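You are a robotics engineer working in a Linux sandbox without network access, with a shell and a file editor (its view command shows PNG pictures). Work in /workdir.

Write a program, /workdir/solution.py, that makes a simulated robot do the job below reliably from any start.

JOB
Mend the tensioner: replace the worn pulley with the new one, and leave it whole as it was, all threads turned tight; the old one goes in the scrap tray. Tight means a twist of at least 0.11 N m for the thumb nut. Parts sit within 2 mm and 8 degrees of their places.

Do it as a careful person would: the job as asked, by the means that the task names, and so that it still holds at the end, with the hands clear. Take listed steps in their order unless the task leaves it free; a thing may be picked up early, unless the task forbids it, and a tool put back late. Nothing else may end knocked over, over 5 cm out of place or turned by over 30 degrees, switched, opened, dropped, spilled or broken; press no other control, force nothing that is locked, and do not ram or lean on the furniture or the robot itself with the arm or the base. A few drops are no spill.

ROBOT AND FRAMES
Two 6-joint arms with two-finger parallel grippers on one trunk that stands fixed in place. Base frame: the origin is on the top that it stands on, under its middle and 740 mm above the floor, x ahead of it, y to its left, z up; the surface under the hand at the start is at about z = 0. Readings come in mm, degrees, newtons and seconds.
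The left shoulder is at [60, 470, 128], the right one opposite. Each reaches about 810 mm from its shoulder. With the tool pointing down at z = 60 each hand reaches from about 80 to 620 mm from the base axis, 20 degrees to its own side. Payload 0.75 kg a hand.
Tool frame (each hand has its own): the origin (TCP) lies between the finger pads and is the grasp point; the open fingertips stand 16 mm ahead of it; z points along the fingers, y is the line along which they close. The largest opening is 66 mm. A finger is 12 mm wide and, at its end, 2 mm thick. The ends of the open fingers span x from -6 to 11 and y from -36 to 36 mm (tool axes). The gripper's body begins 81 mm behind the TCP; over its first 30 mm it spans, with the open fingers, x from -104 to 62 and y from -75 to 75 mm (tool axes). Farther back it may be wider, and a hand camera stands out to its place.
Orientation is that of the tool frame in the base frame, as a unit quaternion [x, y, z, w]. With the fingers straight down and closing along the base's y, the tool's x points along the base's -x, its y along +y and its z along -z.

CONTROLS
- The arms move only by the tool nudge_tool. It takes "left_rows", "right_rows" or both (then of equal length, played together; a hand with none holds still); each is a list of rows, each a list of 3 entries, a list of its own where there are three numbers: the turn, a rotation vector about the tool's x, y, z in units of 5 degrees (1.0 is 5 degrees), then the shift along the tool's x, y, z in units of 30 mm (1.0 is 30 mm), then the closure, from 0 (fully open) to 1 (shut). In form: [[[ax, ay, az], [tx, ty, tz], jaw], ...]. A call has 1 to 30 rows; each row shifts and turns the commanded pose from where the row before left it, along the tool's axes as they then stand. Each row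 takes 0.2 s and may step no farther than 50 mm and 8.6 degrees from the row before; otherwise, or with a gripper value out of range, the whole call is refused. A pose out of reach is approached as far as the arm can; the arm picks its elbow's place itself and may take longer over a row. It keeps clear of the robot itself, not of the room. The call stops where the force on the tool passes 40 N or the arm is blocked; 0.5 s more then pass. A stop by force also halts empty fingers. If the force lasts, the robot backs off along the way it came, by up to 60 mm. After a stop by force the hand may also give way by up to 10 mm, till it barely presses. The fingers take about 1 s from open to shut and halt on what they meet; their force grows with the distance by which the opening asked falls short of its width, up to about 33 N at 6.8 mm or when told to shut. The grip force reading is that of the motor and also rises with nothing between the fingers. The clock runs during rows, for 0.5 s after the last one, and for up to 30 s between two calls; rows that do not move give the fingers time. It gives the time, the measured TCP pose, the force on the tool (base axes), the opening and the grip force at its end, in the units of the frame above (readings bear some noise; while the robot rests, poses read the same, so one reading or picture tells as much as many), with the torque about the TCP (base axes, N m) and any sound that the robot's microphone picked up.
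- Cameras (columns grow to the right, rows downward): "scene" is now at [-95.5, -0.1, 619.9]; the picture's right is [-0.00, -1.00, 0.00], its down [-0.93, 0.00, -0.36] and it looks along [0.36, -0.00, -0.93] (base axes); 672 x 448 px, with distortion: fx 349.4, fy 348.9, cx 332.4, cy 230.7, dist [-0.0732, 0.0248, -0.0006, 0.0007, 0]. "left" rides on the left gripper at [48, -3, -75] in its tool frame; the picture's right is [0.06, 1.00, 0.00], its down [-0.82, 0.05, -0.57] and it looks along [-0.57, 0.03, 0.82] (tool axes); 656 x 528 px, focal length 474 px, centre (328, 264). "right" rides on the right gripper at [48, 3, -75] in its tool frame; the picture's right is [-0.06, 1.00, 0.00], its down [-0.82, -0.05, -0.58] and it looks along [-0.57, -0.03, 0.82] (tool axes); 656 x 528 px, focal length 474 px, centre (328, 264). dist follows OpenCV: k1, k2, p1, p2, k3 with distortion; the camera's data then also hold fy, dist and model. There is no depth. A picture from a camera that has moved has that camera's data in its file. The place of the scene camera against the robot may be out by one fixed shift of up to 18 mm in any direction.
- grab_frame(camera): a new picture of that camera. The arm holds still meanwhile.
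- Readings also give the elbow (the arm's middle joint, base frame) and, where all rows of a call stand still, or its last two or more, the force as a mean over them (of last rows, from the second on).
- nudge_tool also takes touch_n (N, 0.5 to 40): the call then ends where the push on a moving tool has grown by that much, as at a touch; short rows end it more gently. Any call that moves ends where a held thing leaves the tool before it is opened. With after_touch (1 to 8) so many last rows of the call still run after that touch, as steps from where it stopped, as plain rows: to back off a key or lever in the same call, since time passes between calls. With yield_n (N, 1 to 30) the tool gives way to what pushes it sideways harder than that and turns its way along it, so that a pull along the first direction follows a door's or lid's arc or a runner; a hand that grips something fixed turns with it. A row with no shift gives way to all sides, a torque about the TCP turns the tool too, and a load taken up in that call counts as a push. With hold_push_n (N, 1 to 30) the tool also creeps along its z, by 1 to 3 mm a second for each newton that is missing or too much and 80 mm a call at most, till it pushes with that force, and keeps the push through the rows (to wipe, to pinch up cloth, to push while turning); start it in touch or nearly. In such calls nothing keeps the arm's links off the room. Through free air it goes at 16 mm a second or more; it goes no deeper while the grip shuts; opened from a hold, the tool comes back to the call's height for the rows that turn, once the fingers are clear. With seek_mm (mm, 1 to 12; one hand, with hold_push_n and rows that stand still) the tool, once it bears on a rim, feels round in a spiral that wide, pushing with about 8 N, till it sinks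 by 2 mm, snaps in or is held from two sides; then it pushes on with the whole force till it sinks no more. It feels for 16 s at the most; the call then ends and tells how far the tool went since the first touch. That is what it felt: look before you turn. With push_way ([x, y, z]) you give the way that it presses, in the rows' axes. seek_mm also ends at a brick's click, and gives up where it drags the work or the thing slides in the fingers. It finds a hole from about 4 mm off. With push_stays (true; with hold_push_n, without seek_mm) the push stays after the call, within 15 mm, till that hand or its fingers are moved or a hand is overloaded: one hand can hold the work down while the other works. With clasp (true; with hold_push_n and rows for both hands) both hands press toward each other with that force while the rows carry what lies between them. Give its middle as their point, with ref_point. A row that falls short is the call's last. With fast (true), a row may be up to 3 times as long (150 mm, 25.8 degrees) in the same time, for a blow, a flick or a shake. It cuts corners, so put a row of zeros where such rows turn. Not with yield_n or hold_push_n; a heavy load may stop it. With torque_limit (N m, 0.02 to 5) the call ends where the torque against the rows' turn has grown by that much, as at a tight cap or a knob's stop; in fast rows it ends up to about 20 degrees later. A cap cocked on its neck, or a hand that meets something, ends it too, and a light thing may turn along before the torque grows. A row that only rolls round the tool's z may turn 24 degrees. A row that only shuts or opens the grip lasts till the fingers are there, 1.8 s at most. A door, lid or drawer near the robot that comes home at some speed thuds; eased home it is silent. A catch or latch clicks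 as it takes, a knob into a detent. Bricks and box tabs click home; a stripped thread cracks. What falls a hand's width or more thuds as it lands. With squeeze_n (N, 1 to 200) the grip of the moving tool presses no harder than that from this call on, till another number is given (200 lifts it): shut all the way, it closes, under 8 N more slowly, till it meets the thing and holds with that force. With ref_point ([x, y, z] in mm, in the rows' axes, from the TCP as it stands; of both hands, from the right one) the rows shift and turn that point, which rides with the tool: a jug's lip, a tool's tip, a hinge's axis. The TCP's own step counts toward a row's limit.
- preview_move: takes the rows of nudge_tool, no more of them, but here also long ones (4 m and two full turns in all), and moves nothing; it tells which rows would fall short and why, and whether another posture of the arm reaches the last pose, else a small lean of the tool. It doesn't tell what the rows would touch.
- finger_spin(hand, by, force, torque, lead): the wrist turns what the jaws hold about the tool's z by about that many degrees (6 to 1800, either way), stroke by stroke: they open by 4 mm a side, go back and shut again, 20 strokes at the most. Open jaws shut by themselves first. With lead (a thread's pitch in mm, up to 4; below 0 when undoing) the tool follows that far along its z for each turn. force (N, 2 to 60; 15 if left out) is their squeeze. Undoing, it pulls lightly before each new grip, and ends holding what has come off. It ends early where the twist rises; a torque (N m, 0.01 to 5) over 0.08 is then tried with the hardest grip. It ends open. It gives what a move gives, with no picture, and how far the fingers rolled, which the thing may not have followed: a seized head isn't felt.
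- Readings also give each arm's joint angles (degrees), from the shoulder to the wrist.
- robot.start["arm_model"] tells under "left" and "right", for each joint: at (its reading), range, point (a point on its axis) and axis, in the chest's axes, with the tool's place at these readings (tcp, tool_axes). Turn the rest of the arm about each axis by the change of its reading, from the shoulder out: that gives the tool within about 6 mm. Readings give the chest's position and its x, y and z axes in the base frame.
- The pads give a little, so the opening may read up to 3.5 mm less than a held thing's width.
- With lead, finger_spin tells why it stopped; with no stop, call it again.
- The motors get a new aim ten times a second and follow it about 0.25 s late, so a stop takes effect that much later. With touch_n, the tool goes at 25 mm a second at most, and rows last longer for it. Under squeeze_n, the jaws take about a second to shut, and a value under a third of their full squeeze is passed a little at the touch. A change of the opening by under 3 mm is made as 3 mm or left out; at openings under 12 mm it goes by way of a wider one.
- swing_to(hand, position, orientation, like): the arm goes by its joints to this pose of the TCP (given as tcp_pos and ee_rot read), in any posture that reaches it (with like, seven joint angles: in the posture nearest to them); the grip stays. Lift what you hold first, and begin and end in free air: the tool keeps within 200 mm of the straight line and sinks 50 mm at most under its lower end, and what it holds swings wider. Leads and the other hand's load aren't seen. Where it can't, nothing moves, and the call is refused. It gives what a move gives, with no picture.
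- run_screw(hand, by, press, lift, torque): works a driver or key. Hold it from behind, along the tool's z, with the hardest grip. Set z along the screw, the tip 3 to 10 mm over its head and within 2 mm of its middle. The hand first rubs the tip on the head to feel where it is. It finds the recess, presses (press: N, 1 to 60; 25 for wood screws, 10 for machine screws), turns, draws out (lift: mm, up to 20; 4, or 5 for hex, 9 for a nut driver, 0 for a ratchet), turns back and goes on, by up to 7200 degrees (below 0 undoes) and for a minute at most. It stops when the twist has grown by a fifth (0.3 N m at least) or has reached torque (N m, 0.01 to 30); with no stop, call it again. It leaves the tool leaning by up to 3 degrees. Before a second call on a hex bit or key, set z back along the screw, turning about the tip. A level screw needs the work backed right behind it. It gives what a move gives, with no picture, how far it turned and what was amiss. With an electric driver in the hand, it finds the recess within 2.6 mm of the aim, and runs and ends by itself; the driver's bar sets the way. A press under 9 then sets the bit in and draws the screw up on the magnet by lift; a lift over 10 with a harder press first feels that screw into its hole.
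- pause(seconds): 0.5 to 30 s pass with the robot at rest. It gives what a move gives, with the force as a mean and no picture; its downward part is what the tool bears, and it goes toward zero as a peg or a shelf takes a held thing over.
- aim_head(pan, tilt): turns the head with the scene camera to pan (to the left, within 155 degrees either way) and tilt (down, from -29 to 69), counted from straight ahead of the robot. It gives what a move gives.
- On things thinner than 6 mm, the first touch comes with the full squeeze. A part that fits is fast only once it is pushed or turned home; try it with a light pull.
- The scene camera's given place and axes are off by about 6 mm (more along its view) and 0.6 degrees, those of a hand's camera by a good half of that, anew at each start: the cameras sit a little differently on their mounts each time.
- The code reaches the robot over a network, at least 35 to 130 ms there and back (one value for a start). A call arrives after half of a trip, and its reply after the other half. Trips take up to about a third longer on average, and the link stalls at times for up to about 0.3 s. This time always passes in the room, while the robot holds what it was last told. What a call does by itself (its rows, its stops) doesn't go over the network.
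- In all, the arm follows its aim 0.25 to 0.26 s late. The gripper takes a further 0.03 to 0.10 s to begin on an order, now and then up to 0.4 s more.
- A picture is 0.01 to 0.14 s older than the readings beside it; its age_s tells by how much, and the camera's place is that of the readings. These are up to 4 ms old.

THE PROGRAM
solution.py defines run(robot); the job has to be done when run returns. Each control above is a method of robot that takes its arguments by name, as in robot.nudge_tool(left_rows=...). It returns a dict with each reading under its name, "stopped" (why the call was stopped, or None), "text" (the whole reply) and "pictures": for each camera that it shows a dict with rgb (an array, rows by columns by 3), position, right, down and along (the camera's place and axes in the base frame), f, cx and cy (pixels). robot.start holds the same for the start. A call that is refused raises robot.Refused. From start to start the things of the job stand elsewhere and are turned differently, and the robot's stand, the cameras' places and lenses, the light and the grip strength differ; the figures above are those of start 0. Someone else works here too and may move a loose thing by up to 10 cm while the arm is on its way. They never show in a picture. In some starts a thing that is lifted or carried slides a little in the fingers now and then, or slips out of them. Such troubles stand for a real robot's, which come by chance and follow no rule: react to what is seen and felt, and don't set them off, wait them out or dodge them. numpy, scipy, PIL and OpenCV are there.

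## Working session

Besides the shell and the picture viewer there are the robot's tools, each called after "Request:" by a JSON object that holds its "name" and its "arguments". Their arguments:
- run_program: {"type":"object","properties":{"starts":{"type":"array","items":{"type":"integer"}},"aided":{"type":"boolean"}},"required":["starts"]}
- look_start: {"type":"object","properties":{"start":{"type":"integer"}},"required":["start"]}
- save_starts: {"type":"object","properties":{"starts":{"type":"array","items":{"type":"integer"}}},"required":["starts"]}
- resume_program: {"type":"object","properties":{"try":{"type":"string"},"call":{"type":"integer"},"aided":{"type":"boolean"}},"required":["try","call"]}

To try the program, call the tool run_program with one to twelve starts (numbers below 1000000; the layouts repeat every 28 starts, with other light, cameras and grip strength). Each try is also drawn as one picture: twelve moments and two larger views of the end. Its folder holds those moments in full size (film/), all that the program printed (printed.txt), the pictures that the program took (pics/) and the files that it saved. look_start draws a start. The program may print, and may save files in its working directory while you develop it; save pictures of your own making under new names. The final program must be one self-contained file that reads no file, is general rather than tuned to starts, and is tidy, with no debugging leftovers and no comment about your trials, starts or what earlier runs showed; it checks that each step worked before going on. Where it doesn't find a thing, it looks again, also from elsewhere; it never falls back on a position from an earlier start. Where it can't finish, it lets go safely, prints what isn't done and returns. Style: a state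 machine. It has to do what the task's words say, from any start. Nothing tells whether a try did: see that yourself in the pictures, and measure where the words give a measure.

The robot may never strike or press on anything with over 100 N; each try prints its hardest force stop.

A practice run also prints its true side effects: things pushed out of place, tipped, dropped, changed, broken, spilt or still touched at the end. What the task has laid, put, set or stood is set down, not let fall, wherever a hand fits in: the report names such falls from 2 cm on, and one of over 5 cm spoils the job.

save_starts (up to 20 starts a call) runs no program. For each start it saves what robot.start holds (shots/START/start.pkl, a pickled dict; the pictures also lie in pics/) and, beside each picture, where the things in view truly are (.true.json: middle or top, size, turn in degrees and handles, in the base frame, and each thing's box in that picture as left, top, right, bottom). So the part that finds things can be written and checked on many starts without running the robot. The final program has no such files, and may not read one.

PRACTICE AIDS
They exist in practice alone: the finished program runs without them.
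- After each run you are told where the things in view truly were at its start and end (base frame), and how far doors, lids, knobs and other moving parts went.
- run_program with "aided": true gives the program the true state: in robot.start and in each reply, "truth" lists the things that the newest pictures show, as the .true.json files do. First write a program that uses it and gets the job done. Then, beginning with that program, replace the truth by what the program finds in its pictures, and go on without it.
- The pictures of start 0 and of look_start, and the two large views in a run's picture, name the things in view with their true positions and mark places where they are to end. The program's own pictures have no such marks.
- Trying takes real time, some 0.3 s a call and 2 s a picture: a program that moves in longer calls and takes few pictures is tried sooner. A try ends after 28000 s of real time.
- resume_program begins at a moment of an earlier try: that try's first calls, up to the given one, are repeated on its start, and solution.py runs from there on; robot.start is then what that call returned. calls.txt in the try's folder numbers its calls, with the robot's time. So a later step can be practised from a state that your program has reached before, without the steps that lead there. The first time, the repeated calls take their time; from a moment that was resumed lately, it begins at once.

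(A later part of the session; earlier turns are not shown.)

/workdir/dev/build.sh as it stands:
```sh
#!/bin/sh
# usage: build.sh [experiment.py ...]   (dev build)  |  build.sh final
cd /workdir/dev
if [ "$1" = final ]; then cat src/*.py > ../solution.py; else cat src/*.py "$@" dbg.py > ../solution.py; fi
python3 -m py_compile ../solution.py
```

View /workdir/runs/029_start81/film.png

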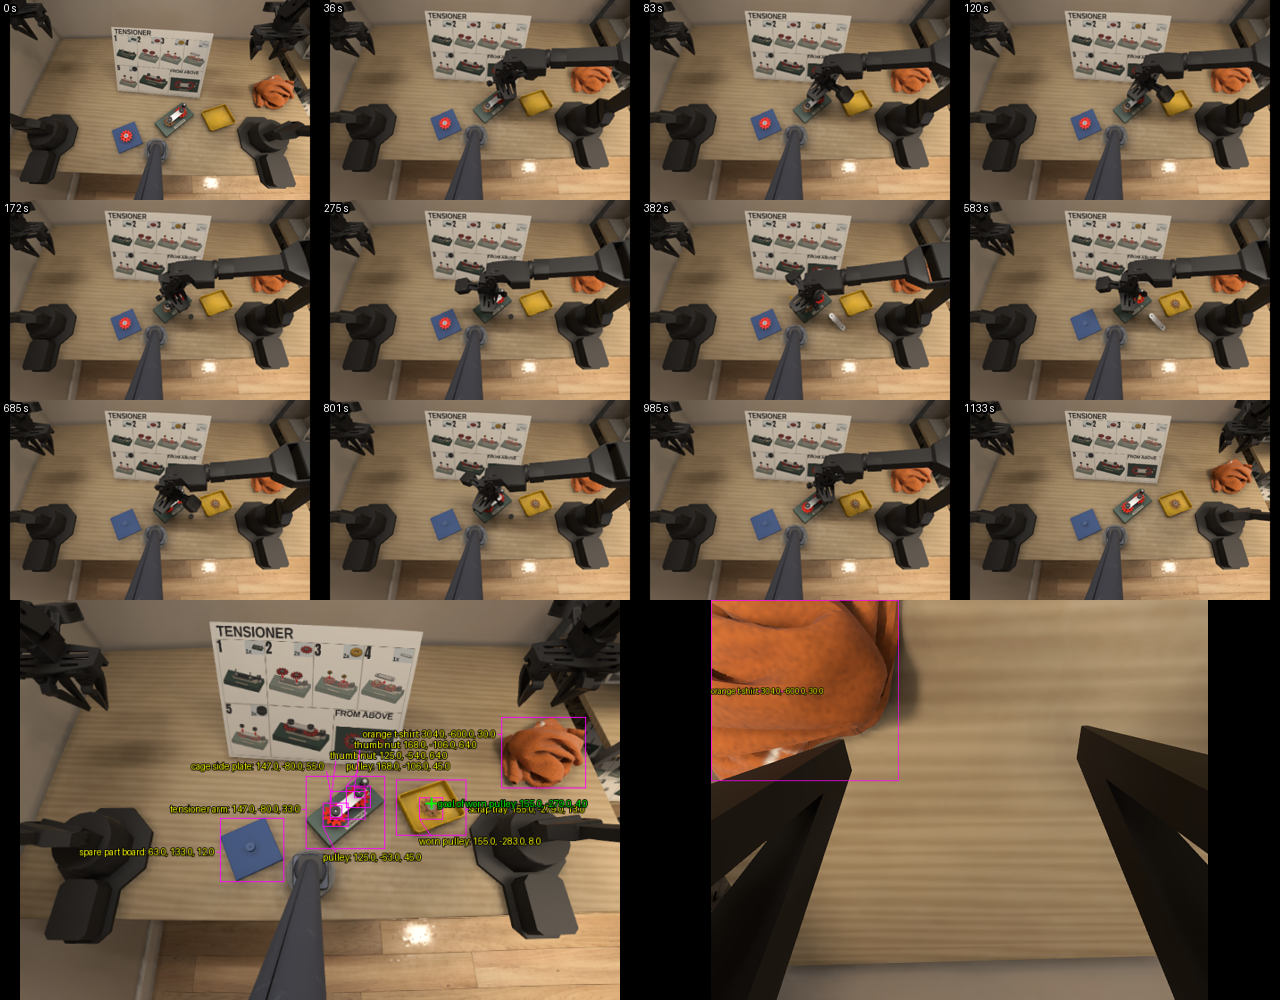

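```bash
cd /workdir/dev; cat src/a_geom.py src/b_shapes.py
```

```text
"""Mends the tensioner: swaps its worn pulley for the spare one.

The scene camera tells roughly where things stand.  Each hand camera then
fits edge models of the parts to its pictures, which gives the true pose of
the fingertips against the work; the arm's own readings only bridge the way
from one picture to the next.  Lengths are in mm, angles in degrees.
"""
from collections import Counter
from enum import Enum, auto
from itertools import product

import cv2
import numpy as np
from scipy.spatial.transform import Rotation


# ------------------------------------------------------------------ poses

def turn(vector):
    """Rotation matrix of a rotation vector given in degrees."""
    return cv2.Rodrigues(np.radians(np.asarray(vector, float)))[0]


def turn_of(matrix):
    return Rotation.from_matrix(matrix).as_rotvec(degrees=True)


def pose(rotation=np.eye(3), place=(0, 0, 0)):
    result = np.eye(4)
    result[:3, :3] = rotation
    result[:3, 3] = place
    return result


def shift(x=0.0, y=0.0, z=0.0):
    return pose(place=(x, y, z))


def upright(place, yaw):
    return pose(turn([0, 0, yaw]), place)


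def downward(place, yaw):
    """Hand pose with the fingers down and the camera looking toward yaw."""
    return pose(turn([0, 0, yaw]) @ np.diag([-1.0, 1.0, -1.0]), place)


def inverse(frame):
    return np.linalg.inv(frame)


def apply(frame, points):
    return np.asarray(points, float) @ frame[:3, :3].T + frame[:3, 3]


def bearing(vector):
    return float(np.degrees(np.arctan2(vector[1], vector[0])))


def heading(yaw):
    return np.array([np.cos(np.radians(yaw)), np.sin(np.radians(yaw)), 0.0])


def wrap(angle, period=360.0):
    return (angle + period / 2) % period - period / 2


def length(vector):
    return float(np.linalg.norm(vector))


def spaced(place, centre, nearest, farthest=np.inf):
    """The place, shifted sideways till its distance from the centre lies within the bounds."""
    away = place[:2] - centre[:2]
    return place + (np.clip(length(away), nearest, farthest) - length(away)) * heading(bearing(away))


def tilt(frame):
    return float(np.degrees(np.arccos(min(abs(frame[2, 2]), 1))))


def nudged(frame, twist):
    """The frame shifted by twist[:3] and turned about its origin by twist[3:]."""
    return pose(turn(twist[3:]) @ frame[:3, :3], frame[:3, 3] + twist[:3])


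def twist_between(start, end):
    return np.r_[end[:3, 3] - start[:3, 3], turn_of(end[:3, :3] @ start[:3, :3].T)]


# ------------------------------------------------------------ part models

STUD_X = 34.0
STUD_TOP = 66.0

# Weights on a picture's planes that are higher inside an edge than outside.  The planes are
# red, green, blue, the brightest of these, and the logs of red over green and green over blue.
BRIGHT = np.array([1, 1, 1, 0, 0, 0]) / 3
DARK = -BRIGHT
BLACK = np.array([0, 0, 0, -1.2, 0, 0])
RED = np.array([0.7, -0.7, 0, 0, 0, 0])
GREEN = np.array([-1, 0.5, 0.25, 0, 0, 0])
YELLOW = np.array([0.3, 0.6, -1.1, 0, 0, 0])
BROWN = np.array([0.6, -0.6, 0, 0, 50, -25])
BRASS = np.array([0, 0.3, -0.3, 0, -40, 60])
ANY = np.zeros(6)

ALWAYS, FAR, NEAR = 0, -1, 1    # an edge counts always, or by the side its wall is on


def ring(radius, x=0.0, y=0.0, count=None):
    angle = np.linspace(0, 2 * np.pi, count or int(12 + 4 * np.mean(radius)), endpoint=False)
    return np.c_[x + radius * np.cos(angle), y + radius * np.sin(angle)]


def disc(radius, x=0.0, y=0.0):
    return lambda p: np.hypot(p[..., 0] - x, p[..., 1] - y) - radius


def slab(half_x, half_y, x=0.0, y=0.0):
    return lambda p: np.maximum(abs(p[..., 0] - x) - half_x, abs(p[..., 1] - y) - half_y)


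def stadium(half_x, radius):
    return lambda p: np.hypot(np.maximum(abs(p[..., 0]) - half_x, 0), p[..., 1]) - radius


class Shape:
    """A part as the cameras see it: edge samples, and prisms that hide what is behind.

    The origin is the middle of its underside.  It looks the same after a turn
    by its period; a round part has none.
    """

    def __init__(self, width, height, reach=None, period=0):
        self.width, self.height, self.period = width, height, period
        self.reach = reach or width / 2
        self.points, self.tangents, self.weights = (np.zeros((0, size)) for size in (3, 3, 6))
        self.sides = np.zeros(0)
        self.prisms = []

    def footprint(self, points):
        """Distance from the rectangle that the part takes up on the table."""
        return slab(max(np.sqrt(self.reach ** 2 - self.width ** 2 / 4), self.width / 2), self.width / 2)(points)

    def edge(self, points, tangents, z, weights, side=ALWAYS):
        count = len(points)
        tangents = tangents / np.linalg.norm(tangents, axis=1, keepdims=True)
        self.points = np.r_[self.points, np.c_[points, np.full(count, z)]]
        self.tangents = np.r_[self.tangents, np.c_[tangents, np.zeros(count)]]
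        self.weights = np.r_[self.weights, np.tile(weights, (count, 1))]
        self.sides = np.r_[self.sides, np.full(count, side)]
        return self

    def loop(self, outline, *rest):
        """A closed outline with the material on its left."""
        return self.edge(outline, np.roll(outline, -1, 0) - np.roll(outline, 1, 0), *rest)

    def hole(self, outline, *rest):
        return self.loop(outline[::-1], *rest)

    def box(self, half_x, half_y, y, spacing, *rest, corner=2.0):
        corners = np.array([[-1, -1], [1, -1], [1, 1], [-1, 1]]) * [half_x, half_y] + [0, y]
        for start, end in zip(corners, np.roll(corners, -1, 0)):
            span = length(end - start)
            along = np.linspace(corner, span - corner, int(span / spacing) + 2)[:, None] / span
            self.edge(start + along * (end - start), np.tile(end - start, (len(along), 1)), *rest)
        return self

    def prism(self, distance, bottom, top):
        self.prisms.append((distance, bottom, top))
        return self


def pulley_shape(flank, colour):
    """Twelve teeth; flank holds the radii from a tooth's tip to the next root."""
    def radius(angle):
        return np.interp(abs(wrap(angle - 15, 30)), np.linspace(0, 15, len(flank)), flank)

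    def distance(p):
        return np.hypot(p[..., 0], p[..., 1]) - radius(np.degrees(np.arctan2(p[..., 1], p[..., 0])))

    shape = Shape(54, 8, 27, 60).prism(distance, 2.8, 4.8).prism(disc(12), 0, 8)
    shape.loop(ring(radius(np.arange(144) * 2.5), count=144), 4.7, colour)
    for x, y in ring(15.5, count=6):
        shape.hole(ring(2.55, x, y, 12), 4.7, colour)
    return shape.hole(ring(9.08), 8, colour).hole(ring(3.32), 8, BRIGHT)


def tensioner_shape():
    shape = Shape(84, 22, 95, 360).prism(slab(85, 42), 0, 20.5).prism(slab(58, 11, 5), 22, 38)
    shape.box(84.86, 41.8, 0, 2.5, 20.7, GREEN, FAR)
    shape.box(31.1, 5.57, -33, 1.5, 22.2, BRIGHT, corner=1.0)
    shape.prism(disc(10.2, 70, 16), 22, 49).loop(ring(9.93, 70, 16), 49, DARK, FAR)
    for x in (-STUD_X, STUD_X):
        shape.prism(disc(3, x), 41, STUD_TOP - 1).loop(ring(7.85, x), 40.7, BRIGHT)
        shape.loop(ring(2.03, x), STUD_TOP, ANY).loop(ring(3, x), STUD_TOP - 1, ANY, FAR)
    return shape.loop(ring(4.5, 70, 16), 52, BRIGHT)


def plate_shape():
    end = ring(12.1, count=48)[np.arange(-12, 13)] + [STUD_X, 0]
    side = np.c_[np.linspace(STUD_X, -STUD_X, 36)[1:-1], np.full(34, 12.1)]
    shape = Shape(24, 4, 46, 180).prism(stadium(STUD_X, 12), 0, 4)
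    shape.loop(np.r_[end, side, -end, -side], 4, ANY)
    for x in (-STUD_X, STUD_X):
        shape.hole(ring(3.42, x), 4, ANY)
    return shape


def nut_shape():
    shape = Shape(21.5, 13).prism(disc(10.7), 4.5, 12.6)
    shape.loop(ring(10.85), 12.55, BLACK, FAR).loop(ring(10.8), 4.5, BLACK, NEAR)
    return shape.hole(ring(3.28), 13.05, BRIGHT)


def cover_shape():
    shape = Shape(20, 4).prism(disc(9.8), 0.6, 3.5)
    shape.loop(ring(9.88), 3.5, BRASS, FAR).loop(ring(9.8), 0.6, BRASS, NEAR)
    return shape.hole(ring(3.6), 3.9, YELLOW, FAR)


def tray_shape():
    shape = Shape(100, 25, 82, 180).prism(lambda p: abs(slab(62, 47)(p)) - 3, 0, 24)
    return shape.box(65, 50, 0, 2.5, 24.5, YELLOW, FAR, corner=16)


TENSIONER = tensioner_shape()
BOARD = Shape(110, 8, 78, 90).prism(slab(55, 55), 0, 8).prism(disc(6), 8, 23)
TRAY = tray_shape()
PULLEY = pulley_shape([27.33, 27.06, 26.01, 24.04, 22.17, 21.25, 20.98], RED)
WORN_PULLEY = pulley_shape([26.3, 25.3, 23.18, 21.73, 21.03, 20.72, 20.63], BROWN)
PLATE = plate_shape()
NUT = nut_shape()
COVER = cover_shape()


class Body:
    def __init__(self, name, shape, frame=None):
        self.name, self.shape, self.frame = name, shape, frame

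    @property
    def place(self):
        return self.frame[:3, 3]
```

```bash
cd /workdir/dev; cat src/c_view.py src/d_scene.py; cat fault.py
```

```text
# ------------------------------------------------------------ hand camera

def sample(image, spots):
    flat = spots.reshape(len(spots), -1, 2).astype(np.float32)
    values = cv2.remap(image, flat, None, cv2.INTER_LINEAR, borderMode=cv2.BORDER_REPLICATE)
    return values.reshape(spots.shape[:-1] + image.shape[2:])


def finger_outline(opening, side):
    """Corners of a finger's outline, in the frame of the fingertips' middle."""
    corners = np.array([[14.9, 16.15, -32], [8.66, 1.43, 0], [8.66, -0.1, 0],
                        [-1.34, -0.1, 0], [-19.5, 5.02, -50]])
    corners[:, 1] = side * (corners[:, 1] + opening / 2)
    return corners


def finger_shape(opening):
    points, tangents = [], []
    for side in (-1, 1):
        corners = finger_outline(opening, side)
        for index, along in ((0, np.linspace(0.25, 0.97, 24)), (1, np.linspace(0.35, 0.65, 2)),
                             (2, np.linspace(0.12, 0.88, 10)), (3, np.linspace(0.04, 1, 24))):
            step = corners[index + 1] - corners[index]
            points += [corners[index] + part * step for part in along]
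            tangents += [-side * step / length(step)] * len(along)
    shape = Shape(opening, 0)
    shape.points, shape.tangents = np.array(points), -np.array(tangents)
    shape.weights, shape.sides = np.tile(DARK, (len(points), 1)), np.zeros(len(points))
    return shape


class View:
    """One picture of a hand camera, with the hand pose that it is held to be taken from."""

    def __init__(self, picture, hand_pose, mount, opening=None):
        self.rgb = picture["rgb"].astype(np.float32)
        self.focal = picture["f"]
        self.centre = np.array([picture["cx"], picture["cy"]]) - 0.5
        self.frame, self.mount = hand_pose, mount
        self.blurred = {}
        self.free = np.zeros(self.rgb.shape[:2], np.float32)
        self.free[4:-4, 4:-4] = 1
        if opening is not None:
            self.mask_fingers(opening)

    def planes(self, blur):
        if blur not in self.blurred:
            rgb = cv2.GaussianBlur(self.rgb, (0, 0), blur)
            self.blurred[blur] = np.dstack([rgb, rgb.max(2), -np.diff(np.log(rgb + 8))])
        return self.blurred[blur]

    def mask_fingers(self, opening):
        for side in (-1, 1):
            corners = finger_outline(opening, side)
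            corners[0] += 0.3 * (corners[1] - corners[0])
            corners[4] += 0.3 * (corners[4] - corners[3])
            corners = np.r_[corners, corners[[4, 0]] + [0, side * 150, 0]]
            self.mask(self.project(apply(self.frame, corners)))

    def mask_body(self, body):
        self.mask(cv2.convexHull(self.project(apply(body.frame, body.shape.points)).astype(np.float32)))

    def mask(self, outline):
        outline = [outline.round().astype(np.int32)]
        cv2.fillPoly(self.free, outline, 0)
        cv2.polylines(self.free, outline, True, 0, 7)

    @property
    def camera(self):
        return self.frame @ self.mount

    def project(self, points):
        local = apply(inverse(self.camera), points)
        return local[..., :2] / np.maximum(local[..., 2:], 1.0) * self.focal + self.centre

    def spots_and_normals(self, points, tangents):
        spots = self.project(points)
        along = self.project(points + 0.05 * tangents) - spots
        along /= np.linalg.norm(along, axis=-1, keepdims=True) + 1e-9
        return spots, np.stack([-along[..., 1], along[..., 0]], -1)

    def hidden(self, points, bodies, own=None):
        result = np.zeros(len(points), bool)
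        for body in bodies:
            into = inverse(body.frame)
            local, eye = apply(into, points), apply(into, self.camera[:3, 3])
            margin = -0.4 if body is own else 0.7
            for distance, bottom, top in body.shape.prisms:
                levels = np.linspace(bottom, top, 2 + int((top - bottom) / 5))[:, None]
                part = (levels - local[:, 2]) / (eye[2] - local[:, 2] + 1e-9)
                crossing = local + part[..., None] * (eye - local)
                result |= ((part > 0.004) & (part < 1) & (distance(crossing) < margin)).any(0)
        return result

    def facing(self, body, others):
        """Indices of the edge samples that no part hides."""
        shape = body.shape
        toward = apply(inverse(body.frame), self.camera[:3, 3]) - shape.points
        wall = toward[:, 0] * shape.tangents[:, 1] - toward[:, 1] * shape.tangents[:, 0]
        bodies = [body] + [other for other in others if other is not body]
        hidden = self.hidden(apply(body.frame, shape.points), bodies, body)
        return np.flatnonzero((shape.sides * wall >= 0) & ~hidden)

    def find_edges(self, body, others, span):
        """Looks for each edge sample along its normal, up to span pixels to each side."""
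        shape, index = body.shape, self.facing(body, others)
        spots, normals = self.spots_and_normals(apply(body.frame, shape.points[index]),
                                                shape.tangents[index] @ body.frame[:3, :3].T)
        seen = sample(self.free, spots) > 0.99 if len(index) else np.zeros(0, bool)
        index, spots, normals = index[seen], spots[seen], normals[seen]
        if not len(index):
            return index, spots, normals, np.zeros(0)
        steps = np.arange(-span - 1.5, span + 1.6, 0.5)
        line = spots[:, None] + steps[:, None] * normals[:, None]
        across = normals[:, None, ::-1] * [1, -1]
        profile = sum(sample(self.planes(0.7), line + k * across) for k in (-1.2, 0, 1.2)) / 3
        shade = np.sqrt(np.maximum(110 / (profile[..., 3:4].mean(1, keepdims=True) + 8), 1))
        drop = (profile[:, :-4] - profile[:, 4:]) * shade
        weights = shape.weights[index]
        strength = np.where(weights.any(1)[:, None], np.einsum("nkc,nc->nk", drop, weights),
                            np.linalg.norm(drop[..., :3], axis=2) / np.sqrt(3))
        before, here, after = strength[:, :-2], strength[:, 1:-1], strength[:, 2:]
        steps = steps[3:-3]
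        peaks = np.where((here >= before) & (here > after) & (here > 3), here, 0)
        best = (np.arange(len(index)), (peaks * np.exp(-(steps / span) ** 2)).argmax(1))
        bend = np.minimum(before[best] - 2 * here[best] + after[best], -1e-6)
        offset = steps[best[1]] + 0.5 * np.clip((before[best] - after[best]) / (2 * bend), -1, 1)
        trust = peaks[best] ** 2 / (peaks[best] ** 2 + 8.0 ** 2)
        return index, spots + offset[:, None] * normals, normals, trust

    def support(self, body, others=()):
        """Share of the body's visible edge samples that the picture bears out, and their count."""
        index, spots, normals, trust = self.find_edges(body, others, 3)
        if not len(index):
            return 0.0, 0
        miss = ((self.project(apply(body.frame, body.shape.points[index])) - spots) * normals).sum(1)
        return float(np.mean((abs(miss) < 1.5) & (trust > 0.2))), len(index)

    def fit(self, bodies, loose, others=(), spans=(7, 4, 2.5), also=()):
        """Moves what is loose until the bodies' edges lie on those of this picture, and also of other views.

        loose maps bodies, or views for the hand, to the spread of their present
        pose (three shifts, three turns).  Returns the spread that is left for each.
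        """
        movers = list(loose)
        starts = [mover.frame for mover in movers]
        prior = 1 / np.maximum(np.concatenate([loose[mover] for mover in movers]), 1e-3) ** 2
        twists = np.zeros(len(prior))
        for span in spans:
            found = [(view, body, *view.find_edges(body, [*bodies, *others], span))
                     for view in (self, *also) for body in bodies]
            for scale in (span / 2, span / 3, span / 4):
                normal, pull = np.diag(prior), prior * twists
                for view, body, index, spots, normals, trust in found:
                    points = apply(body.frame, body.shape.points[index])
                    miss = ((view.project(points) - spots) * normals).sum(1)
                    slope = view.slope(points, normals)
                    rows = np.zeros((len(index), len(prior)))
                    for k, mover in enumerate(movers):
                        if mover is body or mover is view:
                            lever = np.radians(np.cross(points - mover.frame[:3, 3], slope))
                            rows[:, 6 * k:6 * k + 6] = np.c_[slope, lever] * (1 if mover is body else -1)
                    weight = trust / (1 + (miss / scale) ** 2) ** 2
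                    normal = normal + rows.T @ (rows * weight[:, None])
                    pull = pull + rows.T @ (weight * miss)
                twists = twists - np.linalg.solve(normal, pull)
                for mover, start, twist in zip(movers, starts, twists.reshape(-1, 6)):
                    mover.frame = nudged(start, twist)
        return dict(zip(movers, np.sqrt(np.diag(np.linalg.inv(normal))).reshape(-1, 6)))

    def slope(self, points, normals):
        """Pixels along the normals for each mm that the points move."""
        local = apply(inverse(self.camera), points)
        depthwise = -(normals * local[:, :2]).sum(1) / local[:, 2]
        return np.c_[normals, depthwise] * (self.focal / local[:, 2:]) @ self.camera[:3, :3].T

    def match(self, bodies, moves, blur, others=()):
        """How well the bodies' edges fit the picture after each of the rigid moves."""
        image = self.planes(blur)
        moves, total, count = np.asarray(moves), 0.0, 0
        for body in bodies:
            shape, index = body.shape, self.facing(body, [*bodies, *others])
            index = index[::1 + len(index) // 130]
            if not len(index):
                continue
            frames = moves @ body.frame
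            rotations = frames[:, :3, :3].transpose(0, 2, 1)
            spots, normals = self.spots_and_normals(shape.points[index] @ rotations + frames[:, None, :3, 3],
                                                    shape.tangents[index] @ rotations)
            inner, outer = spots - 1.3 * blur * normals, spots + 1.3 * blur * normals
            drop = sample(image, inner) - sample(image, outer)
            weights = shape.weights[index]
            strength = np.where(weights.any(1), (drop * weights).sum(-1), np.linalg.norm(drop[..., :3], axis=-1) / 3)
            seen = sample(self.free, inner) * sample(self.free, outer)
            total = total + (np.tanh(strength / 20) * seen).sum(1)
            count += len(index)
        return total / max(count, 1) + np.zeros(len(moves))

    def search(self, bodies, reach, yaws=(0,), lifts=(0,), step=2.5, others=(), also=()):
        """The rigid move of the bodies, within reach sideways, that best fits this picture, and also other views."""
        middle = shift(*bodies[0].frame[:3, 3])
        offsets = np.arange(-round(reach / step), round(reach / step) + 1) * step
        slides = np.array([shift(x, y) for x in offsets for y in offsets if np.hypot(x, y) <= reach + step / 2])
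        blur = max(1, round(0.9 * step * self.focal / length(middle[:3, 3] - self.camera[:3, 3])) / 2)
        best = (-np.inf, None)
        for lift in lifts:
            for yaw in yaws:
                moves = slides @ (middle @ upright((0, 0, lift), yaw) @ inverse(middle))
                scores = sum(view.match(bodies, moves, blur, others) for view in (self, *also))
                if scores.max() > best[0]:
                    best = (scores.max(), moves[scores.argmax()])
        return best[1]


# ----------------------------------------------------------- scene camera

class Overview:
    """The table from above, drawn from one picture of the scene camera."""

    CELL = 2.0
    CORNER = np.array([-80.0, -480.0])
    CELLS = (260, 480)

    def __init__(self, picture):
        self.picture = picture
        self.grid = self.CORNER + self.CELL * np.indices(self.CELLS).transpose(1, 2, 0)
        self.rgb = cv2.GaussianBlur(picture["rgb"].astype(np.float32), (0, 0), 0.7)
        self.table = np.zeros(3)
        middle = slab(120, 330, 120, 0)(self.grid) < 0
        self.table = np.nanmedian(self.tones(0)[:, middle], axis=1)

    def tones(self, height):
        """Red over green, green over blue and brightness at that height, as logs against the table's."""
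        picture = self.picture
        axes = np.c_[picture["right"], picture["down"], picture["along"]]
        local = (np.dstack([self.grid, np.full(self.CELLS, height)]) - picture["position"]) @ axes
        ray = local[..., :2] / local[..., 2:]
        square = (ray ** 2).sum(-1, keepdims=True)
        k1, k2 = picture.get("dist", (0, 0))[:2]
        spots = (ray * (1 + k1 * square + k2 * square ** 2) * [picture["f"], picture.get("fy", picture["f"])]
                 + [picture["cx"], picture["cy"]] - 0.5)
        logs = np.log(sample(self.rgb, spots) + 6)
        logs[((spots < 0) | (spots > self.rgb.shape[1::-1])).any(-1)] = np.nan
        red, green, blue = logs.transpose(2, 0, 1)
        return np.array([red - green, green - blue, (red + green) / 2]) - self.table[:, None, None]

    def coloured(self, colour, height):
        redness, yellowness, light = self.tones(height)
        return {"green": (redness < -0.19) & (yellowness > -0.33),
                "blue": (redness < -0.3) & (yellowness < -0.55),
                "yellow": (yellowness > 0.5) & (redness < 0.25),
                "red": (redness > 0.6) & (yellowness < 0.35),
                "table": (abs(redness) < 0.09) & (abs(redness + yellowness) < 0.15) & (light > -0.8)}[colour]

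    def rectangle(self, colour, height, long, short):
        """Pose of the rectangle of that colour and size that has table around it, or None."""
        mask = cv2.morphologyEx(self.coloured(colour, height).astype(np.uint8), cv2.MORPH_OPEN, np.ones((3, 3)))
        evidence = mask.astype(np.float32) - self.coloured("table", height)
        offsets = np.dstack([*(np.indices((111, 111)) - 55) * self.CELL, np.zeros((111, 111))])
        outline, best = slab(long / 2, short / 2), (0.85, None)
        for yaw in range(0, 180, 6):
            distance = outline(offsets @ turn([0, 0, yaw]))
            inside, border = distance < 0, (distance > 4) & (distance < 14)
            scores = cv2.filter2D(evidence, -1, inside / inside.sum() - border / border.sum())
            if scores.max() > best[0]:
                best = (scores.max(), upright((*self.grid.reshape(-1, 2)[scores.argmax()], 0), yaw))
        if best[1] is None:
            return None
        points = self.within(best[1], mask > 0, long / 2 + 14, short / 2 + 14)
        if len(points) * self.CELL ** 2 < 0.15 * long * short:
            return None
        middle, _, yaw = cv2.minAreaRect(points[:, :2].astype(np.float32))
        return best[1] @ upright((*middle, 0), np.clip(wrap(yaw, 90), -6, 6))

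    def within(self, frame, mask, half_x, half_y):
        """The masked cells near the frame's origin, in its axes."""
        local = apply(inverse(frame), np.c_[self.grid[mask], np.zeros(mask.sum())])
        return local[slab(half_x, half_y)(local) < 0]

    def tensioner(self, last=None):
        """Its pose, with x toward the one red pulley, or the way it last pointed."""
        frame = self.rectangle("green", 16, 170, 84)
        if frame is None:
            return None
        if last is not None:
            return frame @ upright((0, 0, 0), 180 * (frame[:, 0] @ last[:, 0] < 0))
        red = self.within(frame, self.coloured("red", 46), 80, 40)
        return frame @ upright((0, 0, 0), 180 * (red[:, 0].mean() < 0)) if len(red) > 40 else None

    def board(self):
        return self.rectangle("blue", 6, 110, 110)

    def tray(self):
        return self.rectangle("yellow", 16, 130, 100)

    def taken(self, ignored=(), margin=0):
        """The cells that are not bare table, save for those of the ignored bodies."""
        mask = ~self.coloured("table", 0)
        for body in ignored:
            local = apply(inverse(body.frame), np.dstack([self.grid, np.zeros(self.CELLS)]))
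            mask &= body.shape.footprint(local) > margin
        return cv2.morphologyEx(mask.astype(np.uint8), cv2.MORPH_OPEN, np.ones((3, 3)))

    def bulky(self, ignored):
        """The cells at and beside large things, which may be tall."""
        mask = cv2.morphologyEx(self.taken(ignored, 25), cv2.MORPH_CLOSE, np.ones((11, 11)))
        return cv2.dilate(cv2.erode(mask, np.ones((17, 17))), np.ones((17, 51)))

    def strays(self, known):
        """The places of small things other than the known bodies."""
        _, _, stats, middles = cv2.connectedComponentsWithStats(self.taken(known, 8))
        areas = stats[:, cv2.CC_STAT_AREA] * self.CELL ** 2
        return self.CORNER + self.CELL * middles[(areas > 120) & (areas < 5000), ::-1]

    def depth_in(self, mask):
        """A function that tells how far inside the mask points lie."""
        depth = cv2.distanceTransform(mask, cv2.DIST_L2, 5) * self.CELL
        return lambda points: sample(depth, ((points[..., :2] - self.CORNER) / self.CELL)[..., ::-1])




# ---- fault injection (dev builds only): lets parts fall during a carry
FAULT=dict(plan=None,count=0,armed=None)
_travel=Workbench.travel
def travel(self,arm,target):
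    if FAULT['plan'] is None:
        rng=np.random.default_rng(int(abs(sum(arm.robot.start['left_tcp_pos'])+sum(arm.robot.start['right_tcp_pos']))*10))
        FAULT['plan']={int(k):rng.uniform(.1,.95) for k in rng.choice(10,2,replace=False)}
    if arm.held:
        FAULT['armed']=FAULT['plan'].get(FAULT['count']);FAULT['count']+=1
    return _travel(self,arm,target)
Workbench.travel=travel
_send=Arm.send
def send(self,aims,**k):
    f,FAULT['armed']=FAULT['armed'],None
    if f is None: return _send(self,aims,**k)
    n=max(1,int(f*len(aims)));rows=self.rows(aims[:n+2]);j=1-min((self.opening+9)/66,1)
    for r in rows[-2:]: r[2]=j
    rows=rows+[[[0,0,0],[0,0,0],j]]*2+[[[0,0,0],[0,0,0],1]]*2
    for i in range(0,len(rows),30): self.call('nudge_tool',**{self.side+'_rows':rows[i:i+30]})
    print('FAULT',self.held.name,self.frame[:3,3].round())
    self.relax();raise Trouble('the held thing left the tool')
Arm.send=send
```

```bash
cd /workdir/dev; ./build.sh final; cp ../solution.py final_candidate.py; ./build.sh fault.py; wc -l ../solution.py
```

```text
1844 ../solution.py
```

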